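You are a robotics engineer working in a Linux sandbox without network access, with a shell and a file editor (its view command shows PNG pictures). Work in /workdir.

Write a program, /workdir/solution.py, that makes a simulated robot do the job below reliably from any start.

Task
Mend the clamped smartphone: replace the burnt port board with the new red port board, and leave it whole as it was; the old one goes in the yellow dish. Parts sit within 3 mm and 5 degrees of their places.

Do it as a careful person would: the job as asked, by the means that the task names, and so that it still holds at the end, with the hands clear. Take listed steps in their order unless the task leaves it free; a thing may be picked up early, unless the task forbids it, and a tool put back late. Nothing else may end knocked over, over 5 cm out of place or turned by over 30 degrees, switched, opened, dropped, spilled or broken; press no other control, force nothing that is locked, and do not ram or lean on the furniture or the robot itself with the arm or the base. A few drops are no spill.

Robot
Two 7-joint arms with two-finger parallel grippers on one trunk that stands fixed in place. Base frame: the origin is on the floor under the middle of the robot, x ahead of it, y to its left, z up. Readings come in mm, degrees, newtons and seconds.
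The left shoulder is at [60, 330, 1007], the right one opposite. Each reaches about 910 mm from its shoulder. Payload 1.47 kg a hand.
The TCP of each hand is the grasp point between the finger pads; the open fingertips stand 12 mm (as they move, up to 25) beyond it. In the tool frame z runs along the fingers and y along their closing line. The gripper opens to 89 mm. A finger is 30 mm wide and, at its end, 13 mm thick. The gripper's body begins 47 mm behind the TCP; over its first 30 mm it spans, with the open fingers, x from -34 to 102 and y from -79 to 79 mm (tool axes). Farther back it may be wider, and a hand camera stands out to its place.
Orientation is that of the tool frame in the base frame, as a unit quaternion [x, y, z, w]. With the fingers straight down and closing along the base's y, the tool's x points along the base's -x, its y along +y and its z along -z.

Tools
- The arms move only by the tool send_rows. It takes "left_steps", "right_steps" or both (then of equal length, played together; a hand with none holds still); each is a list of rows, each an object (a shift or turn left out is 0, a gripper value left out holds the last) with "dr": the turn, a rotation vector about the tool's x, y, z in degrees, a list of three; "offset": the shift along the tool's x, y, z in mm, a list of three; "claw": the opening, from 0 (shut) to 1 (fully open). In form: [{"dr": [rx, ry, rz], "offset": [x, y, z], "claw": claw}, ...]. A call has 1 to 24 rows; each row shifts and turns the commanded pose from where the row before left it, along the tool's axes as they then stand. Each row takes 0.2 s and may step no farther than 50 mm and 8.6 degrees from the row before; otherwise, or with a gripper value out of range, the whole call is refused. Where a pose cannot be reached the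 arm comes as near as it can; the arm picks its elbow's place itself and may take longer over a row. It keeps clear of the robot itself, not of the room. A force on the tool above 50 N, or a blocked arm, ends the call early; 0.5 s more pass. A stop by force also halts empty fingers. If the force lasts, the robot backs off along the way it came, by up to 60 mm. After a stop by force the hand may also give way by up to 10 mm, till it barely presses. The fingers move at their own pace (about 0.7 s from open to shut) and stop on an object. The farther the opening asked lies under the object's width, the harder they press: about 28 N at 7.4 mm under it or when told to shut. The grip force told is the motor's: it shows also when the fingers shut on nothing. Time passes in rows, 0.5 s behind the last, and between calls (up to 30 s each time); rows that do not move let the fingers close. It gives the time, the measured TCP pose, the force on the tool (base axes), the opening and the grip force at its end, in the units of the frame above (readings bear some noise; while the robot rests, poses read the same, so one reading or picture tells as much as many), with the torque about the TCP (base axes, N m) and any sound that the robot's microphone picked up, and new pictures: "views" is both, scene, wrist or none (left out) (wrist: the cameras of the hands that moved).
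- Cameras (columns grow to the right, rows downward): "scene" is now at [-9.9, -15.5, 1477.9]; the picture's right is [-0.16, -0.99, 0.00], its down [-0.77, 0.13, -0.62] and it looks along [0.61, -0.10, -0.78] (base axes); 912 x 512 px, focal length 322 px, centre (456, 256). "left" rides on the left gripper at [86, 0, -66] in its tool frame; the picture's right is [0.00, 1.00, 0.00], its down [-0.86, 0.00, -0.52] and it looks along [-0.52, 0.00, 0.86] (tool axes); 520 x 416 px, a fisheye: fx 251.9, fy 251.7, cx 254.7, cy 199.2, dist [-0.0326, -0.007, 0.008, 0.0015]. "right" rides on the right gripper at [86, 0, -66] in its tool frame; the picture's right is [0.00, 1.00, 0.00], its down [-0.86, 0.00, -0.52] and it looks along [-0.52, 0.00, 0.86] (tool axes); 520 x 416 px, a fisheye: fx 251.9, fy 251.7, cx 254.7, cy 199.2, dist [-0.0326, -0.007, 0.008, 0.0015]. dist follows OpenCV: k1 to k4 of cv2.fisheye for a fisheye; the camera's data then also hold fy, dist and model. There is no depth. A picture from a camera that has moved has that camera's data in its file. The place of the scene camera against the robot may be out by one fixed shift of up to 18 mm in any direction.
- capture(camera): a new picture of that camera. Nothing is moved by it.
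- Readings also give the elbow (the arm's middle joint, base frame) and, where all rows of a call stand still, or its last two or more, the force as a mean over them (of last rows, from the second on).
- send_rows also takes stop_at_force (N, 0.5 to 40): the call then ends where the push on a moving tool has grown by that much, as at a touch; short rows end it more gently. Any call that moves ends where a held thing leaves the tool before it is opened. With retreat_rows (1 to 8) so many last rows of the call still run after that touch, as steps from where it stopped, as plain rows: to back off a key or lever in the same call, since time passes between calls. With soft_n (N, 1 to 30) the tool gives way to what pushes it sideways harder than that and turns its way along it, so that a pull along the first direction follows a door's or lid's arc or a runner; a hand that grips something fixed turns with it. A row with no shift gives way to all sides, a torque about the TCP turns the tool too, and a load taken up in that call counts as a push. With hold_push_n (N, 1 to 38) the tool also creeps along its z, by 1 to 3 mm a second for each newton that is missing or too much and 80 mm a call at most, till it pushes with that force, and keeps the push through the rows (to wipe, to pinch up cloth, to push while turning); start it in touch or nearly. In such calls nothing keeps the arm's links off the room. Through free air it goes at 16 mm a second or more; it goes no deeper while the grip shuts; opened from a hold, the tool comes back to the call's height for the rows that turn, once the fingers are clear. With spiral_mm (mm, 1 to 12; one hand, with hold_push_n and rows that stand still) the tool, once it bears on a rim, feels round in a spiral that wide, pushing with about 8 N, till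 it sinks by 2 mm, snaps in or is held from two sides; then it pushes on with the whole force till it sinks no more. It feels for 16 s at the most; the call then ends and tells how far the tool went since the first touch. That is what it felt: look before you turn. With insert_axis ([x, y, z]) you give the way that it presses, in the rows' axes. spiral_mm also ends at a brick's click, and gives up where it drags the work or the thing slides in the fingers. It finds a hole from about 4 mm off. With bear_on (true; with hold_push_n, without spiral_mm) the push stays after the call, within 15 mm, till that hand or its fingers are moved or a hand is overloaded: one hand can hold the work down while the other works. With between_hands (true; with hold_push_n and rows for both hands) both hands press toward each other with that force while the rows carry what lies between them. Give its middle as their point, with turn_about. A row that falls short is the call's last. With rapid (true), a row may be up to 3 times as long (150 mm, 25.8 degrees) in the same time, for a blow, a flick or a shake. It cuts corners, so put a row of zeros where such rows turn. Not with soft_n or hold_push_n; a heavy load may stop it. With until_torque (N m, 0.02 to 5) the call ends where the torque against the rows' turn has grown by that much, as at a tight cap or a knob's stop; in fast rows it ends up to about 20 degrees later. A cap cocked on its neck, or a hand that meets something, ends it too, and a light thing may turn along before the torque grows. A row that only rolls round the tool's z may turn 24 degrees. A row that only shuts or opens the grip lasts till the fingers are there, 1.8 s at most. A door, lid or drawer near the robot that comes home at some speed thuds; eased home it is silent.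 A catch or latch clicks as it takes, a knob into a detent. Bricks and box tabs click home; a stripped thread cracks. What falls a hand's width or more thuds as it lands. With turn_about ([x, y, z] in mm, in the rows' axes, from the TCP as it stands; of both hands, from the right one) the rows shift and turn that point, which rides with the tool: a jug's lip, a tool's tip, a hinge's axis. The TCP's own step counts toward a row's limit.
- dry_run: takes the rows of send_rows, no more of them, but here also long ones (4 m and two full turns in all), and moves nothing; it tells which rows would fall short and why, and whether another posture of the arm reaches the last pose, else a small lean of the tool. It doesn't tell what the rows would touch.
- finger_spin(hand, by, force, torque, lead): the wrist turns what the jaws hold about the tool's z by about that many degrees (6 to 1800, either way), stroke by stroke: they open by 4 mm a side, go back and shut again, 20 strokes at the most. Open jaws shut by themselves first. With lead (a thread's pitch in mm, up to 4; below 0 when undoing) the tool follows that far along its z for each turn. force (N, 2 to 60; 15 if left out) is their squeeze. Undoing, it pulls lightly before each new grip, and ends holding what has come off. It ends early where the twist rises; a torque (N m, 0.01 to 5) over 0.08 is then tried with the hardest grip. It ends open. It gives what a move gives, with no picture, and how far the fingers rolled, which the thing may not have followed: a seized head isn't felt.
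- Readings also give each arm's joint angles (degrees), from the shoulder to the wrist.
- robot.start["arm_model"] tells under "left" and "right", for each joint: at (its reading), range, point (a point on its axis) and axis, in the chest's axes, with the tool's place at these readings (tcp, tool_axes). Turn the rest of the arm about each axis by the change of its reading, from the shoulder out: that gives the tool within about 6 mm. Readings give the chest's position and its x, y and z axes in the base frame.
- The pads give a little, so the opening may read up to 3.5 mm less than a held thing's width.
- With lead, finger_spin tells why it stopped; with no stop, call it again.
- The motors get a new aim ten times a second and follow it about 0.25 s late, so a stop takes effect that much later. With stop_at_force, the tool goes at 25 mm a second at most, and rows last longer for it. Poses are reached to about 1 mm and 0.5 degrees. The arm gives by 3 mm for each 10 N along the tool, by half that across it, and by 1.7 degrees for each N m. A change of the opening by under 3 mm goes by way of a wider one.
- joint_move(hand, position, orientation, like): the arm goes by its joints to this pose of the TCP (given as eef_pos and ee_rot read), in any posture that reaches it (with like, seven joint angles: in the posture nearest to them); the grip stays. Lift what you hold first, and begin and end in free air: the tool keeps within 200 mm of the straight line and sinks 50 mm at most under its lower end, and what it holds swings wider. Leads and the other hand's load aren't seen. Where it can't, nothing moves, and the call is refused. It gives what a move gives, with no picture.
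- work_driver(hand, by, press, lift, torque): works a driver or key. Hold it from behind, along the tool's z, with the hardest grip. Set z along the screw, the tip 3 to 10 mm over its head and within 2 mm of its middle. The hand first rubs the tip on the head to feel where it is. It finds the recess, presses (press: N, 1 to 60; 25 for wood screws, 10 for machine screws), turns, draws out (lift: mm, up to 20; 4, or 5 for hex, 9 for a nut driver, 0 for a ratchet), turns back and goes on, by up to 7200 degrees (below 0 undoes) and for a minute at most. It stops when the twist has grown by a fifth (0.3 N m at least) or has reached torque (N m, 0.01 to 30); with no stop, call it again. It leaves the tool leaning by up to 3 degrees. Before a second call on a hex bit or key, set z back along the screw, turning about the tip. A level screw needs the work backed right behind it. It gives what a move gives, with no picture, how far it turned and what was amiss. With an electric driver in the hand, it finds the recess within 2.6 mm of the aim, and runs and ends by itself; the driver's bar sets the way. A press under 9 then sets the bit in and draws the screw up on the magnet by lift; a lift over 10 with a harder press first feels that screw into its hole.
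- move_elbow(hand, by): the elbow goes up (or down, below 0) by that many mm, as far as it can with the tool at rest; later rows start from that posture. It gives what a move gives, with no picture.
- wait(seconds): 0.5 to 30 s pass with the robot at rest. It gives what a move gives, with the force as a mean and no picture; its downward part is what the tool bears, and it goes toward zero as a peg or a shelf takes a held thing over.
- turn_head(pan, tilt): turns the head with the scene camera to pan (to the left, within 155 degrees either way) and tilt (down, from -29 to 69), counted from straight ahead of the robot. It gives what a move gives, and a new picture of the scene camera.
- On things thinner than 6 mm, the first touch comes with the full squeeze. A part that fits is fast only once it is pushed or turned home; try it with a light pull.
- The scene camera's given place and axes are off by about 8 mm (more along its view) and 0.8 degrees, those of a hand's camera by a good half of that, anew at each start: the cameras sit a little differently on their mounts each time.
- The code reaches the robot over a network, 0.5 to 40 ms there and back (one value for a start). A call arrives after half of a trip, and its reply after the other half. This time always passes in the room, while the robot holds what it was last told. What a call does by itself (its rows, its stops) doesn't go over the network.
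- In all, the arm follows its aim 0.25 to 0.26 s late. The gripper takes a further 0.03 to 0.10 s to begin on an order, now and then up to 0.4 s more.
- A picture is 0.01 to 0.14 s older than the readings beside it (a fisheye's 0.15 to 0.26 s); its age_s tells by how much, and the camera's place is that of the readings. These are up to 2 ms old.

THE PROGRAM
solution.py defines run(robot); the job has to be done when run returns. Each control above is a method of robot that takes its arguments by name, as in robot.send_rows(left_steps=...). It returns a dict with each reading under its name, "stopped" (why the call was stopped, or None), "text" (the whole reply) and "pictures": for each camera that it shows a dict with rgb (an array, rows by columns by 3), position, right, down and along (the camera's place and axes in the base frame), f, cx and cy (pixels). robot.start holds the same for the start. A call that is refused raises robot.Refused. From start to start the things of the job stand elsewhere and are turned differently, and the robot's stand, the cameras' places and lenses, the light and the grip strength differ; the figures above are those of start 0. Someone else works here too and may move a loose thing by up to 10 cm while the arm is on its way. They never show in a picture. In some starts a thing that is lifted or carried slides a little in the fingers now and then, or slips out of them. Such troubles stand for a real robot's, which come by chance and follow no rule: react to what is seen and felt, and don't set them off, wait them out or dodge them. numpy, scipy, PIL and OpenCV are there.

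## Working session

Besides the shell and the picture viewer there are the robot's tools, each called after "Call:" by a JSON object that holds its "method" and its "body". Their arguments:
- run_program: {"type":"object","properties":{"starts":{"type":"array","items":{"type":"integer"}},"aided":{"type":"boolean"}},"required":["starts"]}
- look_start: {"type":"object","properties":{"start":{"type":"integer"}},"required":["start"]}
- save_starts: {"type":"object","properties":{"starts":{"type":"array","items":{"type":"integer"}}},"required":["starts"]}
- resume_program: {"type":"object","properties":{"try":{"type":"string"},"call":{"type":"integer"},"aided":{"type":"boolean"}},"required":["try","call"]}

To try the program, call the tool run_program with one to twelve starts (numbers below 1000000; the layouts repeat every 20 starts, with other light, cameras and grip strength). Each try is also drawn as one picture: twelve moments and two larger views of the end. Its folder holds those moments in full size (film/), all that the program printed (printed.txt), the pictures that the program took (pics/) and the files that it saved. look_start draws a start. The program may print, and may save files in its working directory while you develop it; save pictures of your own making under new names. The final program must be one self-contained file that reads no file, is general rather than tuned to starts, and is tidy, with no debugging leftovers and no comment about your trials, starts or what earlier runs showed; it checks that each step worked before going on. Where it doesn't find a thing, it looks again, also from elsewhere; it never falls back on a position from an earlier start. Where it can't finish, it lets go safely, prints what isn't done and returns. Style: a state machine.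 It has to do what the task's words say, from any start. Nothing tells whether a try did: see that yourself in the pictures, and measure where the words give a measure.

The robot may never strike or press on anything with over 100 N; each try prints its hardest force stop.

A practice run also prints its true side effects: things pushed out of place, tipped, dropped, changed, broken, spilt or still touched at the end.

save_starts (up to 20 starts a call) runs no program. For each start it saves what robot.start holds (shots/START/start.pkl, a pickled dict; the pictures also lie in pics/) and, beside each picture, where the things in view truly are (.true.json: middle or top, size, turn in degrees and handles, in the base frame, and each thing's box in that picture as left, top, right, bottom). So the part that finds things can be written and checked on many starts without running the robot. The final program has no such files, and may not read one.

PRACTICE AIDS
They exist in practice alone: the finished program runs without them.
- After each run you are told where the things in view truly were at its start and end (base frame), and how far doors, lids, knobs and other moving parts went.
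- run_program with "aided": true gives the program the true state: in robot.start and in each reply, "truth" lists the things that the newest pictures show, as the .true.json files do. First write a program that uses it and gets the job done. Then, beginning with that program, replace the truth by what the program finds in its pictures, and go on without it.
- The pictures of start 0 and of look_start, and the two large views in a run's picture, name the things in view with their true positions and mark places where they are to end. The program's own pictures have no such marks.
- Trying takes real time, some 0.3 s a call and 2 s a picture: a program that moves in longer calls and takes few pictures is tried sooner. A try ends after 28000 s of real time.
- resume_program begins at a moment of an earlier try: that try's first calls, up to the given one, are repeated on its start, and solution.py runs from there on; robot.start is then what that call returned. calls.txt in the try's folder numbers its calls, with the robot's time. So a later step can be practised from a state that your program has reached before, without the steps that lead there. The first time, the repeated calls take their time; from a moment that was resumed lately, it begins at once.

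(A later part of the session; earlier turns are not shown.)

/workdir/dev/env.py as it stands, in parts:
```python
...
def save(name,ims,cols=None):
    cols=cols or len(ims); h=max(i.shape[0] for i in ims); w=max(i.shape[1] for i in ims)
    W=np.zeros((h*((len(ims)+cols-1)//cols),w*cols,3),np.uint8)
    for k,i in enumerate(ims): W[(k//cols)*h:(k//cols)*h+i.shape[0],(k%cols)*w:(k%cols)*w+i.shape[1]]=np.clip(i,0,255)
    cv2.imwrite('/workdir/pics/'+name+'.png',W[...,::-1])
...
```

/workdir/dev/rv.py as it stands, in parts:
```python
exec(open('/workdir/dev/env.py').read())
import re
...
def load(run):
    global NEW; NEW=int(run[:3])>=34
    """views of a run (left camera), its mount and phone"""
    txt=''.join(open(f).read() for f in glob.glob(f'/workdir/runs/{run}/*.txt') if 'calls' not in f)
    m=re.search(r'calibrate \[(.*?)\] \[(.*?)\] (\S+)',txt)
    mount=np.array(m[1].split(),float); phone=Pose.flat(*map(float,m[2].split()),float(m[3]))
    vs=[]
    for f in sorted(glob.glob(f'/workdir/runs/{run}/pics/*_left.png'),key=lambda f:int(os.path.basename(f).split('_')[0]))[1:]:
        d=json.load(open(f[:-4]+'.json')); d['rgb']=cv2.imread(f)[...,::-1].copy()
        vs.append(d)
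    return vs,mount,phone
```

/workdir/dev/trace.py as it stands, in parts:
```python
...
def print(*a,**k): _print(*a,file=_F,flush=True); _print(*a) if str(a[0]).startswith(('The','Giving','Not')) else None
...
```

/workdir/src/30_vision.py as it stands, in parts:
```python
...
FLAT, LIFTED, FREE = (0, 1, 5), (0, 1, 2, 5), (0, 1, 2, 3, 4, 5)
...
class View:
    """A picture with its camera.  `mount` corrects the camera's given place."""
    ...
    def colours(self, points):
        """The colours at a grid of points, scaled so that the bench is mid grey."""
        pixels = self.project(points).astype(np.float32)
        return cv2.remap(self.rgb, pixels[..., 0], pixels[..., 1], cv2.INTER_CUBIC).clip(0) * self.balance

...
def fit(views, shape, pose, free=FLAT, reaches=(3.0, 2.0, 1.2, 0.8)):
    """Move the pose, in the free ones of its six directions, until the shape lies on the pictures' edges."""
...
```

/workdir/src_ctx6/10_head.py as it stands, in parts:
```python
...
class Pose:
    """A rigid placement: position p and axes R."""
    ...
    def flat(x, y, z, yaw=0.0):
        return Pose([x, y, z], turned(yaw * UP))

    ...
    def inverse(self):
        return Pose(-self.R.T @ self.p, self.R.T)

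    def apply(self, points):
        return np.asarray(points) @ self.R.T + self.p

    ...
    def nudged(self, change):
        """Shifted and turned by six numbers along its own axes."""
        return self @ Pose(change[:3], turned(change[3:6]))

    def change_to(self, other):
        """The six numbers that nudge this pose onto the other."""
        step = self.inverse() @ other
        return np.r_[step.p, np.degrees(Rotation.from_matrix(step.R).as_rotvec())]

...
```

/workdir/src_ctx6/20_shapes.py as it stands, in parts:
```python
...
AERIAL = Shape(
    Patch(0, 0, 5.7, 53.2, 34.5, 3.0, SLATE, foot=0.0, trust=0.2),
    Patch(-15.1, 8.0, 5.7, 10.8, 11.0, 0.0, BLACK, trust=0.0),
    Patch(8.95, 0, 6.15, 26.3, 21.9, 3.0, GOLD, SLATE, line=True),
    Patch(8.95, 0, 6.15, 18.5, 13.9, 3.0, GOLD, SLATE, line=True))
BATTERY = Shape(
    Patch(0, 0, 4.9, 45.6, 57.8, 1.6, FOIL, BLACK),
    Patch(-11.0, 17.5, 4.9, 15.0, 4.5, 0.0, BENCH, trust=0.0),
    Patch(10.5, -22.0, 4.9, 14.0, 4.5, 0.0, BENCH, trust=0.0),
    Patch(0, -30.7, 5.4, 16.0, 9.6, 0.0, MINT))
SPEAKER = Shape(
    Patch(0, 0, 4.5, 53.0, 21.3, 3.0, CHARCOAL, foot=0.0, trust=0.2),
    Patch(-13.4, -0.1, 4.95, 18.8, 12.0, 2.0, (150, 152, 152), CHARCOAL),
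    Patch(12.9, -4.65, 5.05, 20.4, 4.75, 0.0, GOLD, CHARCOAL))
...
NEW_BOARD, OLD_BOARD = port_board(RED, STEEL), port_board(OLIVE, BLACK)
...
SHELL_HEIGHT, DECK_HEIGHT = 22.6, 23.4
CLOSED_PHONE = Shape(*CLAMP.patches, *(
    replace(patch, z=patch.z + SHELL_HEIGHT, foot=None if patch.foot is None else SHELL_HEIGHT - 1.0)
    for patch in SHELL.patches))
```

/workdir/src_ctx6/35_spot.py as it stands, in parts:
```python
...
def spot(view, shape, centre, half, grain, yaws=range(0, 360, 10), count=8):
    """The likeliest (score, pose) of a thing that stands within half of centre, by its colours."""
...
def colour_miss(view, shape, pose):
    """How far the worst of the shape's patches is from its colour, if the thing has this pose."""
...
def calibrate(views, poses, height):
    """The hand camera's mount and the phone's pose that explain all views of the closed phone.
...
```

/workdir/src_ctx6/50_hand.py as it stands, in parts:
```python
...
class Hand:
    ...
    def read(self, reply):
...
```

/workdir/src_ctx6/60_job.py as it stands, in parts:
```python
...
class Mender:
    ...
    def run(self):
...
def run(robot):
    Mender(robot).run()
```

Call:
{"method": "run_program", "body": {"starts": [202,203,206,207,208,209,210,211,214,215,218,221]}}

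```text
start 202: the program ran to its end; ended at 427 s after 344 calls; force stops 0; side effects: none; picture: runs/044_start202/film.png
truly, at the start (base frame, mm): red port board middle [578.0, -45.0, 794.0], turned -45.0 degrees; back shell middle [530.0, 78.0, 807.0], turned -45.0 degrees; yellow dish top [686.0, -99.0, 784.0], turned -45.0 degrees; board rest middle [578.0, -45.0, 786.0], turned -45.0 degrees; yellow dish middle [686.0, -99.0, 791.0], turned -45.0 degrees; felt cleaning pad middle [622.0, 255.0, 788.0]
truly, at the end (base frame, mm): back shell middle [530.0, 78.0, 807.0], turned -45.0 degrees; burnt port board middle [687.0, -98.0, 786.0], turned -32.0 degrees; yellow dish top [685.0, -99.0, 784.0], turned -45.0 degrees; board rest middle [578.0, -45.0, 786.0], turned -45.0 degrees; felt cleaning pad middle [622.0, 255.0, 788.0]; white parts tray middle [728.0, 163.0, 790.0], turned -45.0 degrees; yellow dish middle [685.0, -99.0, 791.0], turned -45.0 degrees; tweezer leg middle [791.0, 106.0, 784.0], turned to -0.0 degrees (shut 0.0, open 4.0); precision screwdriver middle [867.0, 82.0, 788.0], turned 39.0 degrees; charging board middle [880.0, -23.0, 788.0], turned -37.0 degrees; fitted battery middle [912.0, 19.0, 788.0], turned -37.0 degrees; red scrap tray middle [834.0, 297.0, 800.0], turned -45.0 degrees; open phone middle [919.0, 28.0, 787.0], turned -37.0 degrees
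truly, parts that move: tweezer leg turns from 0 (shut) to 4 (open) degrees: -0 at the start, -0 to -0 on the way, -0 at the end; left brown drawer slides from 0 (shut) to 340 (open) mm: 0 at the start, 0 to 0 on the way, 0 at the end
The phone is mended and the burnt board lies in the dish.

start 203: the program ran to its end; ended at 464 s after 354 calls; force stops 0; side effects: none; picture: runs/044_start203/film.png
truly, at the start (base frame, mm): red port board middle [596.0, 57.0, 794.0], turned -17.0 degrees; back shell middle [530.0, 149.0, 807.0], turned -45.0 degrees; yellow dish top [686.0, -28.0, 784.0], turned -45.0 degrees; felt cleaning pad middle [622.0, 326.0, 788.0]; board rest middle [596.0, 57.0, 786.0], turned -17.0 degrees; yellow dish middle [686.0, -28.0, 791.0], turned -45.0 degrees
truly, at the end (base frame, mm): back shell middle [530.0, 149.0, 807.0], turned -45.0 degrees; burnt port board middle [687.0, -28.0, 786.0], turned -29.0 degrees; yellow dish top [686.0, -28.0, 784.0], turned -45.0 degrees; board rest middle [596.0, 57.0, 786.0], turned -17.0 degrees; white parts tray middle [728.0, 234.0, 790.0], turned -45.0 degrees; yellow dish middle [686.0, -28.0, 791.0], turned -45.0 degrees; felt cleaning pad middle [622.0, 326.0, 788.0]; steel tweezers middle [804.0, 187.0, 784.0], turned 50.0 degrees; tweezer leg middle [791.0, 177.0, 784.0], turned to -0.0 degrees (shut 0.0, open 4.0); precision screwdriver middle [867.0, 153.0, 788.0], turned 39.0 degrees; charging board middle [880.0, 48.0, 788.0], turned -37.0 degrees; fitted battery middle [912.0, 90.0, 788.0], turned -37.0 degrees; red scrap tray middle [834.0, 368.0, 800.0], turned -45.0 degrees; open phone middle [919.0, 99.0, 787.0], turned -37.0 degrees; rubber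 work mat middle [958.0, 68.0, 781.0], turned -45.0 degrees
truly, parts that move: tweezer leg turns from 0 (shut) to 4 (open) degrees: -0 at the start, -0 to -0 on the way, -0 at the end; left brown drawer slides from 0 (shut) to 340 (open) mm: 0 at the start, 0 to 0 on the way, 0 at the end
The burnt port board left the fingers.
The phone is mended and the burnt board lies in the dish.

start 206: the program ran to its end; ended at 451 s after 344 calls; force stops 0; side effects: none; picture: runs/044_start206/film.png
truly, at the start (base frame, mm): red port board middle [533.0, -52.0, 794.0], turned -23.0 degrees; back shell middle [495.0, 43.0, 807.0], turned -45.0 degrees; yellow dish top [651.0, -134.0, 784.0], turned -45.0 degrees; board rest middle [533.0, -52.0, 786.0], turned -23.0 degrees; yellow dish middle [651.0, -134.0, 791.0], turned -45.0 degrees; felt cleaning pad middle [587.0, 220.0, 788.0]
truly, at the end (base frame, mm): back shell middle [495.0, 43.0, 807.0], turned -45.0 degrees; burnt port board middle [651.0, -134.0, 786.0], turned -36.0 degrees; yellow dish top [650.0, -134.0, 784.0], turned -45.0 degrees; board rest middle [533.0, -52.0, 786.0], turned -23.0 degrees; white parts tray middle [693.0, 128.0, 790.0], turned -45.0 degrees; yellow dish middle [650.0, -134.0, 791.0], turned -45.0 degrees; felt cleaning pad middle [587.0, 220.0, 788.0]; precision screwdriver middle [831.0, 47.0, 788.0], turned 39.0 degrees; charging board middle [845.0, -59.0, 788.0], turned -37.0 degrees; fitted battery middle [877.0, -16.0, 788.0], turned -37.0 degrees; red scrap tray middle [799.0, 262.0, 800.0], turned -45.0 degrees; open phone middle [884.0, -7.0, 787.0], turned -37.0 degrees
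truly, parts that move: tweezer leg turns from 0 (shut) to 4 (open) degrees: -0 at the start, -0 to -0 on the way, -0 at the end; left brown drawer slides from 0 (shut) to 340 (open) mm: 0 at the start, 0 to 0 on the way, 0 at the end
The phone is mended and the burnt board lies in the dish.

start 207: the program ran to its end; ended at 587 s after 464 calls; force stops 0; side effects: none; picture: runs/044_start207/film.png
truly, at the start (base frame, mm): red port board middle [552.0, 43.0, 794.0], turned -28.0 degrees; back shell middle [495.0, 113.0, 807.0], turned -45.0 degrees; yellow dish top [651.0, -63.0, 784.0], turned -45.0 degrees; felt cleaning pad middle [587.0, 290.0, 788.0]; board rest middle [552.0, 43.0, 786.0], turned -28.0 degrees; white parts tray middle [693.0, 198.0, 790.0], turned -45.0 degrees; yellow dish middle [651.0, -63.0, 791.0], turned -45.0 degrees; steel tweezers middle [768.0, 151.0, 784.0], turned 50.0 degrees; tweezer leg middle [756.0, 141.0, 784.0], turned to -0.0 degrees (shut 0.0, open 4.0)
truly, at the end (base frame, mm): back shell middle [495.0, 113.0, 807.0], turned -45.0 degrees; burnt port board middle [650.0, -63.0, 786.0], turned -32.0 degrees; yellow dish top [651.0, -64.0, 784.0], turned -45.0 degrees; board rest middle [552.0, 43.0, 786.0], turned -28.0 degrees; yellow dish middle [651.0, -64.0, 791.0], turned -45.0 degrees; white parts tray middle [693.0, 198.0, 790.0], turned -45.0 degrees; felt cleaning pad middle [587.0, 290.0, 788.0]; precision screwdriver middle [831.0, 118.0, 788.0], turned 39.0 degrees; charging board middle [845.0, 12.0, 788.0], turned -37.0 degrees; fitted battery middle [877.0, 55.0, 788.0], turned -37.0 degrees; open phone middle [884.0, 64.0, 787.0], turned -37.0 degrees; red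 scrap tray middle [799.0, 333.0, 800.0], turned -45.0 degrees; rubber work mat middle [923.0, 32.0, 781.0], turned -45.0 degrees
truly, parts that move: tweezer leg turns from 0 (shut) to 4 (open) degrees: -0 at the start, -0 to -0 on the way, -0 at the end
The back shell left the fingers.
The phone is mended and the burnt board lies in the dish.

start 208: the program ran to its end; ended at 450 s after 355 calls; force stops 0; side effects: none; picture: runs/044_start208/film.png
truly, at the start (base frame, mm): red port board middle [564.0, 19.0, 794.0], turned -55.0 degrees; back shell middle [495.0, 113.0, 807.0], turned -45.0 degrees; yellow dish top [651.0, -63.0, 784.0], turned -45.0 degrees; felt cleaning pad middle [587.0, 290.0, 788.0]; board rest middle [564.0, 19.0, 786.0], turned -55.0 degrees; yellow dish middle [651.0, -63.0, 791.0], turned -45.0 degrees; white parts tray middle [693.0, 198.0, 790.0], turned -45.0 degrees; red scrap tray middle [799.0, 333.0, 800.0], turned -45.0 degrees; spare part box middle [700.0, 587.0, 794.0], turned -48.0 degrees; spare part box middle [792.0, 524.0, 794.0], turned -44.0 degrees; tweezer leg middle [756.0, 141.0, 784.0], turned to -0.0 degrees (shut 0.0, open 4.0); steel tweezers middle [768.0, 151.0, 784.0], turned 50.0 degrees
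truly, at the end (base frame, mm): back shell middle [495.0, 113.0, 807.0], turned -45.0 degrees; burnt port board middle [651.0, -63.0, 786.0], turned -32.0 degrees; yellow dish top [651.0, -63.0, 784.0], turned -45.0 degrees; board rest middle [564.0, 19.0, 786.0], turned -55.0 degrees; yellow dish middle [651.0, -63.0, 791.0], turned -45.0 degrees; white parts tray middle [693.0, 198.0, 790.0], turned -45.0 degrees; tweezer leg middle [756.0, 141.0, 784.0], turned to -0.0 degrees (shut 0.0, open 4.0); felt cleaning pad middle [587.0, 290.0, 788.0]; precision screwdriver middle [831.0, 118.0, 788.0], turned 39.0 degrees; charging board middle [845.0, 12.0, 788.0], turned -37.0 degrees; fitted battery middle [877.0, 55.0, 788.0], turned -37.0 degrees; open phone middle [884.0, 64.0, 787.0], turned -37.0 degrees; red scrap tray middle [799.0, 333.0, 800.0], turned -45.0 degrees; rubber work mat middle [923.0, 32.0, 781.0], turned -45.0 degrees
truly, parts that move: tweezer leg turns from 0 (shut) to 4 (open) degrees: -0 at the start, -0 to -0 on the way, -0 at the end
The phone is mended and the burnt board lies in the dish.

start 209: the program ran to its end; ended at 467 s after 365 calls; force stops 0; side effects: none; picture: runs/044_start209/film.png
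truly, at the start (base frame, mm): red port board middle [647.0, 14.0, 794.0], turned -23.0 degrees; back shell middle [530.0, 78.0, 807.0], turned -45.0 degrees; yellow dish top [686.0, -99.0, 784.0], turned -45.0 degrees; board rest middle [647.0, 14.0, 786.0], turned -23.0 degrees; felt cleaning pad middle [622.0, 255.0, 788.0]; yellow dish middle [686.0, -99.0, 791.0], turned -45.0 degrees
truly, at the end (base frame, mm): back shell middle [530.0, 78.0, 807.0], turned -45.0 degrees; burnt port board middle [687.0, -97.0, 786.0], turned -32.0 degrees; yellow dish top [685.0, -98.0, 784.0], turned -45.0 degrees; board rest middle [647.0, 14.0, 786.0], turned -23.0 degrees; felt cleaning pad middle [622.0, 255.0, 788.0]; white parts tray middle [728.0, 163.0, 790.0], turned -45.0 degrees; yellow dish middle [685.0, -98.0, 791.0], turned -45.0 degrees; tweezer leg middle [791.0, 106.0, 784.0], turned to -0.0 degrees (shut 0.0, open 4.0); precision screwdriver middle [867.0, 82.0, 788.0], turned 39.0 degrees; charging board middle [880.0, -23.0, 788.0], turned -37.0 degrees; fitted battery middle [912.0, 19.0, 788.0], turned -37.0 degrees; red scrap tray middle [834.0, 297.0, 800.0], turned -45.0 degrees; open phone middle [919.0, 29.0, 787.0], turned -37.0 degrees
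truly, parts that move: tweezer leg turns from 0 (shut) to 4 (open) degrees: -0 at the start, -0 to -0 on the way, -0 at the end; left brown drawer slides from 0 (shut) to 340 (open) mm: 0 at the start, 0 to 0 on the way, 0 at the end
The phone is mended and the burnt board lies in the dish.

start 210: the program ran to its end; ended at 544 s after 415 calls; force stops 0; side effects: none; picture: runs/044_start210/film.png
truly, at the start (base frame, mm): red port board middle [550.0, 23.0, 794.0], turned -35.0 degrees; back shell middle [495.0, 113.0, 807.0], turned -45.0 degrees; yellow dish top [651.0, -63.0, 784.0], turned -45.0 degrees; board rest middle [550.0, 23.0, 786.0], turned -35.0 degrees; felt cleaning pad middle [587.0, 290.0, 788.0]; yellow dish middle [651.0, -63.0, 791.0], turned -45.0 degrees; white parts tray middle [693.0, 198.0, 790.0], turned -45.0 degrees; steel tweezers middle [768.0, 151.0, 784.0], turned 50.0 degrees; tweezer leg middle [756.0, 141.0, 784.0], turned to -0.0 degrees (shut 0.0, open 4.0)
truly, at the end (base frame, mm): back shell middle [495.0, 113.0, 807.0], turned -45.0 degrees; burnt port board middle [651.0, -62.0, 786.0], turned -32.0 degrees; yellow dish top [651.0, -64.0, 784.0], turned -45.0 degrees; board rest middle [550.0, 23.0, 786.0], turned -35.0 degrees; yellow dish middle [651.0, -64.0, 791.0], turned -45.0 degrees; white parts tray middle [693.0, 198.0, 790.0], turned -45.0 degrees; felt cleaning pad middle [587.0, 290.0, 788.0]; precision screwdriver middle [831.0, 118.0, 788.0], turned 39.0 degrees; charging board middle [845.0, 12.0, 788.0], turned -37.0 degrees; fitted battery middle [877.0, 55.0, 788.0], turned -37.0 degrees; open phone middle [884.0, 64.0, 787.0], turned -37.0 degrees; red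 scrap tray middle [799.0, 333.0, 800.0], turned -45.0 degrees; rubber work mat middle [923.0, 32.0, 781.0], turned -45.0 degrees
truly, parts that move: tweezer leg turns from 0 (shut) to 4 (open) degrees: -0 at the start, -0 to -0 on the way, -0 at the end
The battery left the fingers.
The back shell left the fingers.
The phone is mended and the burnt board lies in the dish.

start 211: the program ran to its end; ended at 799 s after 561 calls; force stops 0; side effects: none; picture: runs/044_start211/film.png
truly, at the start (base frame, mm): red port board middle [637.0, 58.0, 794.0], turned -17.0 degrees; back shell middle [566.0, 113.0, 807.0], turned -45.0 degrees; yellow dish top [721.0, -64.0, 784.0], turned -45.0 degrees; board rest middle [637.0, 58.0, 786.0], turned -17.0 degrees; yellow dish middle [721.0, -64.0, 791.0], turned -45.0 degrees; felt cleaning pad middle [658.0, 290.0, 788.0]
truly, at the end (base frame, mm): back shell middle [566.0, 113.0, 807.0], turned -45.0 degrees; burnt port board middle [724.0, -61.0, 786.0], turned -28.0 degrees; yellow dish top [721.0, -63.0, 784.0], turned -45.0 degrees; board rest middle [636.0, 58.0, 786.0], turned -17.0 degrees; felt cleaning pad middle [658.0, 290.0, 788.0]; white parts tray middle [764.0, 198.0, 790.0], turned -45.0 degrees; yellow dish middle [721.0, -63.0, 791.0], turned -45.0 degrees; tweezer leg middle [827.0, 141.0, 784.0], turned to -0.0 degrees (shut 0.0, open 4.0); precision screwdriver middle [902.0, 117.0, 788.0], turned 39.0 degrees; charging board middle [916.0, 12.0, 788.0], turned -37.0 degrees; red scrap tray middle [870.0, 332.0, 800.0], turned -45.0 degrees; fitted battery middle [948.0, 54.0, 788.0], turned -37.0 degrees; open phone middle [955.0, 64.0, 787.0], turned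 -37.0 degrees
truly, parts that move: tweezer leg turns from 0 (shut) to 4 (open) degrees: -0 at the start, -0 to -0 on the way, -0 at the end; left brown drawer slides from 0 (shut) to 340 (open) mm: 0 at the start, 0 to 0 on the way, 0 at the end
The burnt port board left the fingers.
The red port board left the fingers.
The red port board left the fingers.
The red port board left the fingers.
The red port board left the fingers.
The red port board left the fingers.
The red port board left the fingers.
The red port board left the fingers.
The red port board left the fingers.
The red port board left the fingers.
The phone is mended and the burnt board lies in the dish.

start 214: the program ran to its end; ended at 412 s after 327 calls; force stops 0; side effects: none; picture: runs/044_start214/film.png
truly, at the start (base frame, mm): red port board middle [548.0, -67.0, 794.0], turned -77.0 degrees; back shell middle [495.0, 43.0, 807.0], turned -45.0 degrees; yellow dish top [651.0, -134.0, 784.0], turned -45.0 degrees; board rest middle [548.0, -67.0, 786.0], turned -77.0 degrees; felt cleaning pad middle [587.0, 220.0, 788.0]; yellow dish middle [651.0, -134.0, 791.0], turned -45.0 degrees; white parts tray middle [693.0, 128.0, 790.0], turned -45.0 degrees
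truly, at the end (base frame, mm): back shell middle [495.0, 43.0, 807.0], turned -45.0 degrees; burnt port board middle [650.0, -134.0, 786.0], turned -36.0 degrees; yellow dish top [650.0, -133.0, 784.0], turned -45.0 degrees; board rest middle [548.0, -67.0, 786.0], turned -77.0 degrees; yellow dish middle [650.0, -133.0, 791.0], turned -45.0 degrees; white parts tray middle [693.0, 128.0, 790.0], turned -45.0 degrees; felt cleaning pad middle [587.0, 220.0, 788.0]; precision screwdriver middle [831.0, 47.0, 788.0], turned 39.0 degrees; charging board middle [845.0, -59.0, 788.0], turned -37.0 degrees; fitted battery middle [877.0, -16.0, 788.0], turned -37.0 degrees; red scrap tray middle [799.0, 262.0, 800.0], turned -45.0 degrees; open phone middle [884.0, -7.0, 787.0], turned -37.0 degrees
truly, parts that move: tweezer leg turns from 0 (shut) to 4 (open) degrees: -0 at the start, -0 to -0 on the way, -0 at the end; left brown drawer slides from 0 (shut) to 340 (open) mm: 0 at the start, 0 to 0 on the way, 0 at the end
The phone is mended and the burnt board lies in the dish.

start 215: the program ran to its end; ended at 403 s after 312 calls; force stops 0; side effects: none; picture: runs/044_start215/film.png
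truly, at the start (base frame, mm): red port board middle [646.0, 41.0, 794.0], turned -23.0 degrees; back shell middle [566.0, 113.0, 807.0], turned -45.0 degrees; yellow dish top [721.0, -63.0, 784.0], turned -45.0 degrees; felt cleaning pad middle [657.0, 290.0, 788.0]
truly, at the end (base frame, mm): back shell middle [566.0, 113.0, 807.0], turned -45.0 degrees; burnt port board middle [722.0, -62.0, 786.0], turned -29.0 degrees; yellow dish top [721.0, -63.0, 784.0], turned -45.0 degrees; board rest middle [646.0, 41.0, 786.0], turned -23.0 degrees; felt cleaning pad middle [657.0, 290.0, 788.0]; white parts tray middle [764.0, 198.0, 790.0], turned -45.0 degrees; yellow dish middle [721.0, -63.0, 791.0], turned -45.0 degrees; tweezer leg middle [826.0, 142.0, 784.0], turned to -0.0 degrees (shut 0.0, open 4.0); charging board middle [916.0, 12.0, 788.0], turned -37.0 degrees; red scrap tray middle [870.0, 333.0, 800.0], turned -45.0 degrees; fitted battery middle [948.0, 55.0, 788.0], turned -37.0 degrees; open phone middle [955.0, 64.0, 787.0], turned -37.0 degrees
truly, parts that move: tweezer leg turns from 0 (shut) to 4 (open) degrees: -0 at the start, -0 to -0 on the way, -0 at the end; left brown drawer slides from 0 (shut) to 340 (open) mm: 0 at the start, 0 to 0 on the way, 0 at the end
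The phone is mended and the burnt board lies in the dish.

start 218: the program ran to its end; ended at 467 s after 360 calls; force stops 0; side effects: none; picture: runs/044_start218/film.png
truly, at the start (base frame, mm): red port board middle [640.0, 3.0, 794.0], turned -41.0 degrees; back shell middle [566.0, 113.0, 807.0], turned -45.0 degrees; yellow dish top [721.0, -63.0, 784.0], turned -45.0 degrees; felt cleaning pad middle [657.0, 290.0, 788.0]; board rest middle [640.0, 3.0, 786.0], turned -41.0 degrees; white parts tray middle [764.0, 198.0, 790.0], turned -45.0 degrees
truly, at the end (base frame, mm): back shell middle [566.0, 113.0, 807.0], turned -45.0 degrees; burnt port board middle [722.0, -63.0, 786.0], turned -30.0 degrees; yellow dish top [721.0, -64.0, 784.0], turned -45.0 degrees; board rest middle [640.0, 3.0, 786.0], turned -41.0 degrees; felt cleaning pad middle [657.0, 290.0, 788.0]; white parts tray middle [764.0, 198.0, 790.0], turned -45.0 degrees; yellow dish middle [721.0, -64.0, 791.0], turned -45.0 degrees; steel tweezers middle [839.0, 151.0, 784.0], turned 50.0 degrees; tweezer leg middle [826.0, 142.0, 784.0], turned to -0.0 degrees (shut 0.0, open 4.0); precision screwdriver middle [902.0, 118.0, 788.0], turned 39.0 degrees; charging board middle [916.0, 12.0, 788.0], turned -37.0 degrees; red scrap tray middle [870.0, 333.0, 800.0], turned -45.0 degrees; fitted battery middle [948.0, 55.0, 788.0], turned -37.0 degrees; open phone middle [955.0, 64.0, 787.0], turned -37.0 degrees
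truly, parts that move: tweezer leg turns from 0 (shut) to 4 (open) degrees: -0 at the start, -0 to -0 on the way, -0 at the end; left brown drawer slides from 0 (shut) to 340 (open) mm: 0 at the start, 0 to 0 on the way, 0 at the end
The phone is mended and the burnt board lies in the dish.

start 221: the program ran to its end; ended at 495 s after 373 calls; force stops 0; side effects: none; picture: runs/044_start221/film.png
truly, at the start (base frame, mm): red port board middle [711.0, 96.0, 794.0], turned -64.0 degrees; back shell middle [601.0, 148.0, 807.0], turned -45.0 degrees; yellow dish top [757.0, -28.0, 784.0], turned -45.0 degrees
truly, at the end (base frame, mm): back shell middle [601.0, 148.0, 807.0], turned -45.0 degrees; burnt port board middle [759.0, -27.0, 786.0], turned -25.0 degrees; yellow dish top [757.0, -28.0, 784.0], turned -45.0 degrees; board rest middle [711.0, 96.0, 786.0], turned -64.0 degrees; felt cleaning pad middle [693.0, 325.0, 788.0]; white parts tray middle [799.0, 233.0, 790.0], turned -45.0 degrees; yellow dish middle [757.0, -28.0, 791.0], turned -45.0 degrees; tweezer leg middle [862.0, 177.0, 784.0], turned to -0.0 degrees (shut 0.0, open 4.0); precision screwdriver middle [938.0, 153.0, 788.0], turned 39.0 degrees; charging board middle [951.0, 47.0, 788.0], turned -37.0 degrees; red scrap tray middle [905.0, 368.0, 800.0], turned -45.0 degrees; fitted battery middle [983.0, 90.0, 788.0], turned -37.0 degrees
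truly, parts that move: tweezer leg turns from 0 (shut) to 4 (open) degrees: -0 at the start, -0 to -0 on the way, -0 at the end; left brown drawer slides from 0 (shut) to 340 (open) mm: 0 at the start, 0 to 0 on the way, 0 at the end
The back shell left the fingers.
The red port board left the fingers.
The phone is mended and the burnt board lies in the dish.
```

```bash
cd /workdir; cat > dev/verify.py <<'EOF'
# verify.py RUNNO : last picture showing each inner part in its seat, against the first one that showed that seat
exec(open('/workdir/dev/env.py').read())
from multiprocessing import Pool
PARTS=[('board',OLD_BOARD,NEW_BOARD,-49.0),('speaker',SPEAKER,SPEAKER,-48.3),('battery',BATTERY,BATTERY,-7.0),('aerial',AERIAL,AERIAL,41.1)]
def one(run):
    k=int(run.split('start')[1]); t=json.load(open(f'/workdir/shots/{k%20}/pics/000_scene.true.json')); t=t if isinstance(t,list) else t.get('things',t)
    ph=Pose.flat(*[x for x in t if 'shell' in x['name']][0]['centre'][:2],780.3,-45)
    vs=[]
    for f in sorted(glob.glob(run+'/pics/*_left.png'),key=lambda f:int(os.path.basename(f).split('_')[0]))[1:]:
        d=json.load(open(f[:-4]+'.json')); d['rgb']=cv2.imread(f)[...,::-1].copy(); vs.append(View(d,89))
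    poses=[]
    for v in vs[1:7]:
        p=spot(v,CLOSED_PHONE,ph.p,25.0,3.0,[-45],count=1)[0][1]; p=fit([v],CLOSED_PHONE,p,LIFTED,(8,5,3,2)).pose; poses.append(fit([v],CLOSED_PHONE,p,FREE,(3,2,1)).pose)
    mount,ph,_=calibrate(vs[1:7],poses,780.3)
    for v in vs: v.camera=v.given.nudged(mount)
    out=run.split('/')[-1]; ims=[]
    for name,a,b,y in PARTS:
        seat=ph@Pose([0,y,DECK_HEIGHT]); seen={}
        for shape,order in ((a,range(8,len(vs))),(b,range(len(vs)-1,8,-1))):
            for i in order:
                v=vs[i]; rel=seat.inverse().apply(v.tool.p)
                if np.hypot(*rel[:2])>90 or not 25<rel[2]<55: continue
                s=fit([v],shape,seat,FLAT,(3,2,1,0.8))
                if s.support>0.75 and s.in_view>0.6 and colour_miss(v,shape,s.pose)<0.3: seen[len(seen)]=(i,s.pose); break
        if len(seen)<2 or seen[1][0]<len(vs)/2.6: out+=f' {name} NOT SEEN'; ims.append(np.zeros((150,150,3))); continue
        c=seen[0][1].change_to(seen[1][1]); out+=f' | {name} {np.hypot(*c[:2]):.1f}mm {c[5]:+.1f}d'
        if name in('board','aerial'):
            X,Y=np.meshgrid(np.arange(-40,40,.6),np.arange(75,-75,-.6)); ims.append(vs[seen[1][0]].colours(ph.apply(np.stack([X,Y,0*X+27],-1))))
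    return out,ims
R=Pool(6).map(one,sorted(glob.glob(f'/workdir/runs/{sys.argv[1]}_*')))
for o,_ in R: print(o)
save('verify',[i for _,ims in R for i in ims],12)
EOF
python3 dev/verify.py 044
```

```text
044_start202 | board 1.5mm -0.1d | speaker 0.3mm +0.2d | battery 0.2mm +0.3d | aerial 0.1mm -0.2d
044_start203 | board 0.7mm -0.1d | speaker 0.3mm +0.2d | battery 0.1mm -0.1d | aerial 0.2mm -0.2d
044_start206 | board 1.2mm -0.3d | speaker 0.1mm +0.4d | battery 0.2mm +0.6d | aerial 0.3mm +0.0d
044_start207 | board 0.7mm -0.1d | speaker 0.2mm +0.2d | battery 0.2mm +0.1d | aerial 1.2mm +0.6d
044_start208 | board 1.2mm -0.1d | speaker 0.1mm -0.3d | battery 0.3mm +0.2d | aerial 0.2mm -0.4d
044_start209 | board 1.1mm +0.5d | speaker 0.4mm -0.8d | battery 0.4mm +0.2d | aerial 0.3mm -0.0d
044_start210 | board 1.6mm +0.1d | speaker 0.0mm -0.4d | battery 0.1mm +0.1d | aerial 0.2mm -0.2d
044_start211 | board 1.5mm +0.7d | speaker 0.5mm -0.1d | battery 0.2mm +0.3d | aerial 0.1mm -0.0d
044_start214 | board 1.5mm -0.4d | speaker 0.5mm +0.3d | battery 0.1mm -0.6d | aerial 0.4mm -0.1d
044_start215 | board 1.0mm -0.3d | speaker 0.1mm +0.1d | battery 0.1mm +0.2d | aerial 0.2mm +0.0d
044_start218 | board 1.0mm -0.4d | speaker 0.2mm +0.2d | battery 0.2mm +0.3d | aerial 0.5mm +0.1d
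044_start221 | board 0.7mm +0.3d | speaker 0.4mm -0.5d | battery 0.1mm +0.1d | aerial 0.5mm -0.5d
```

View /workdir/pics/verify.png

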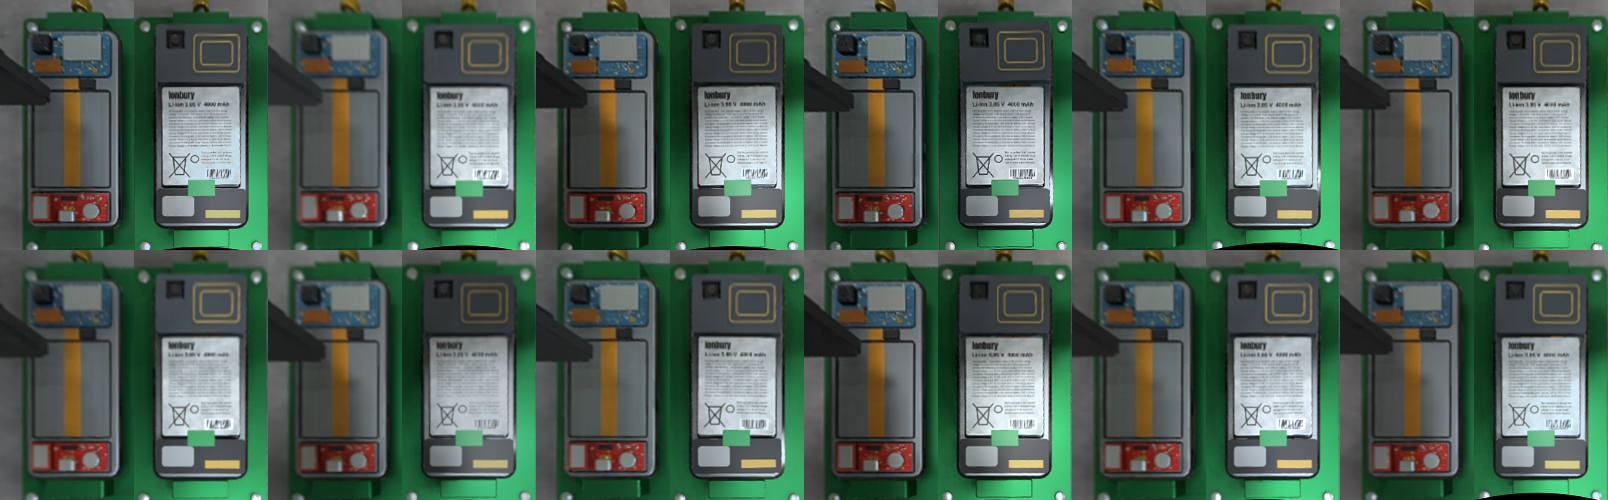

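```bash
cd /workdir; cat > dev/m18.py <<'EOF'
# m18.py run from to : where a picture shows the red board, rectified
exec(open('/workdir/dev/env.py').read())
run='/workdir/runs/'+sys.argv[1]
k=int(run.split('start')[1]); t=json.load(open(f'/workdir/shots/{k%20}/pics/000_scene.true.json')); t=t if isinstance(t,list) else t.get('things',t)
ph=Pose.flat(*[x for x in t if 'shell' in x['name']][0]['centre'][:2],780.3,-45)
fs=sorted(glob.glob(run+'/pics/*_left.png'),key=lambda f:int(os.path.basename(f).split('_')[0]))[1:]
ims=[]
for i,f in list(enumerate(fs))[int(sys.argv[2]):int(sys.argv[3])]:
    d=json.load(open(f[:-4]+'.json')); d['rgb']=cv2.imread(f)[...,::-1].copy(); v=View(d,89)
    c=ph.inverse()@v.tool
    X,Y=np.meshgrid(np.arange(20,170,.8),np.arange(90,-60,-.8)); im=v.colours(ph.apply(np.stack([X,Y,0*X+3],-1))).copy()
    cv2.putText(im,f'{i} {c.p[0]:.0f},{c.p[1]:.0f},{c.p[2]:.0f} {c.yaw:.0f}',(2,12),0,0.4,(255,255,0),1); ims.append(im)
save('m18',ims,8)
EOF
python3 dev/m18.py 044_start211 44 84
```

```text
(no output)
```

View /workdir/pics/m18.png

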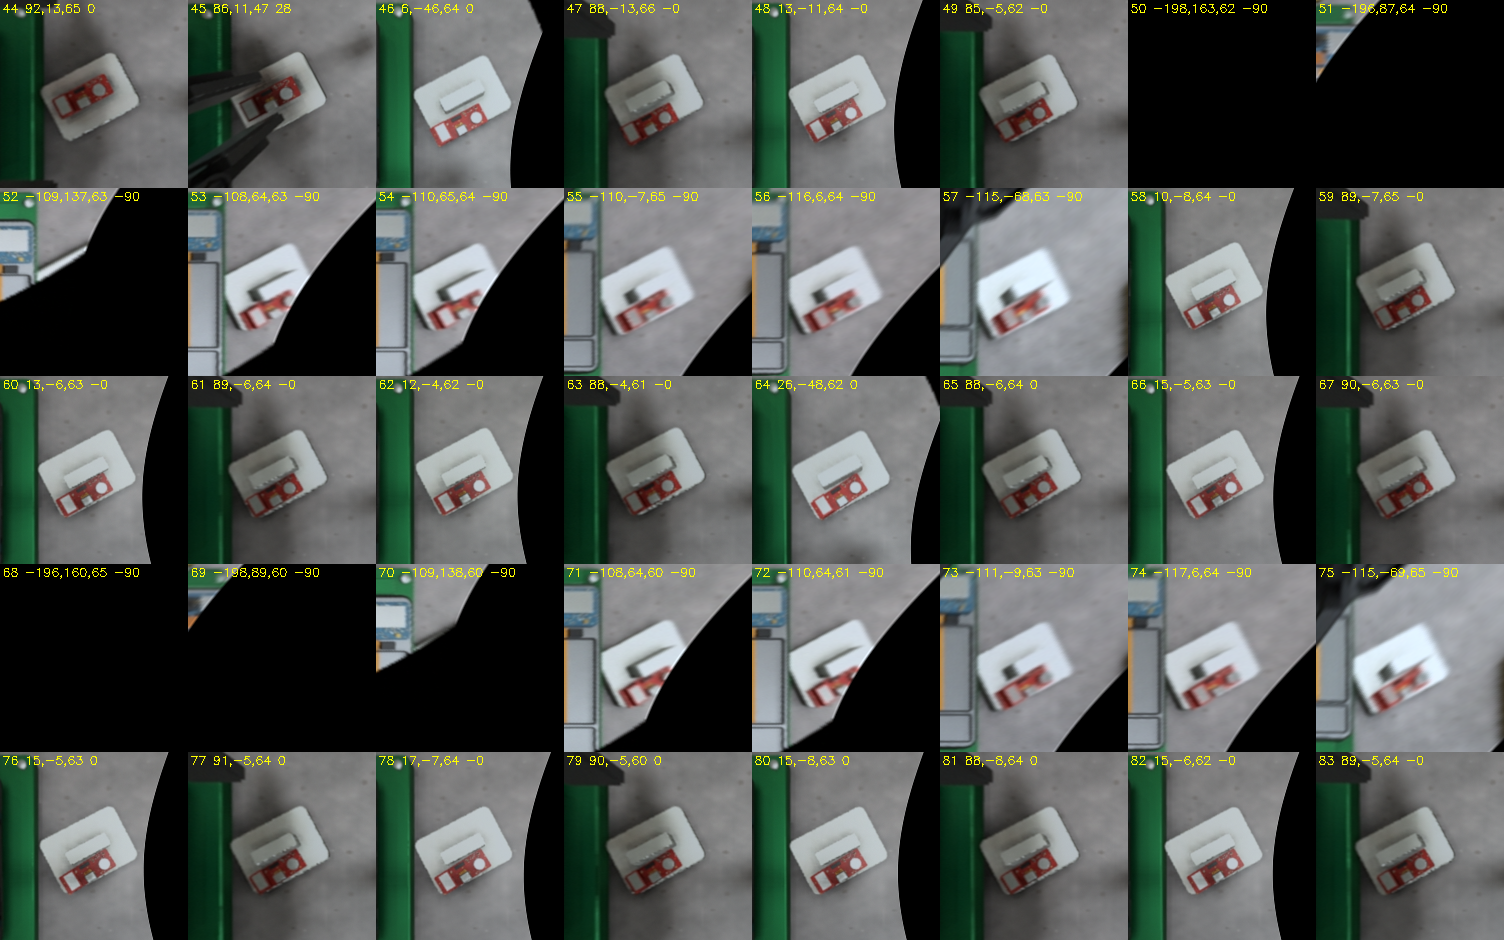

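```bash
cd /workdir && cmp solution.py final_v1.py && echo same && wc -l solution.py src/*.py && ls runs | tail -15
```

```text
same
  1548 solution.py
    89 src/10_head.py
   147 src/20_shapes.py
   167 src/30_vision.py
   109 src/35_spot.py
   181 src/50_hand.py
   243 src/52_bench.py
   192 src/55_scout.py
   420 src/60_job.py
  3096 total
043_start121
043_start124
043_start125
044_start202
044_start203
044_start206
044_start207
044_start208
044_start209
044_start210
044_start211
044_start214
044_start215
044_start218
044_start221
```

```bash
cd /workdir && cat runs/044_start211/printed.txt | head -100; ls runs/044_start211
```

```text
The burnt port board left the fingers.
The red port board left the fingers.
The red port board left the fingers.
The red port board left the fingers.
The red port board left the fingers.
The red port board left the fingers.
The red port board left the fingers.
The red port board left the fingers.
The red port board left the fingers.
The red port board left the fingers.
The phone is mended and the burnt board lies in the dish.
calls.txt
film
film.png
pics
printed.txt
solution.py
```

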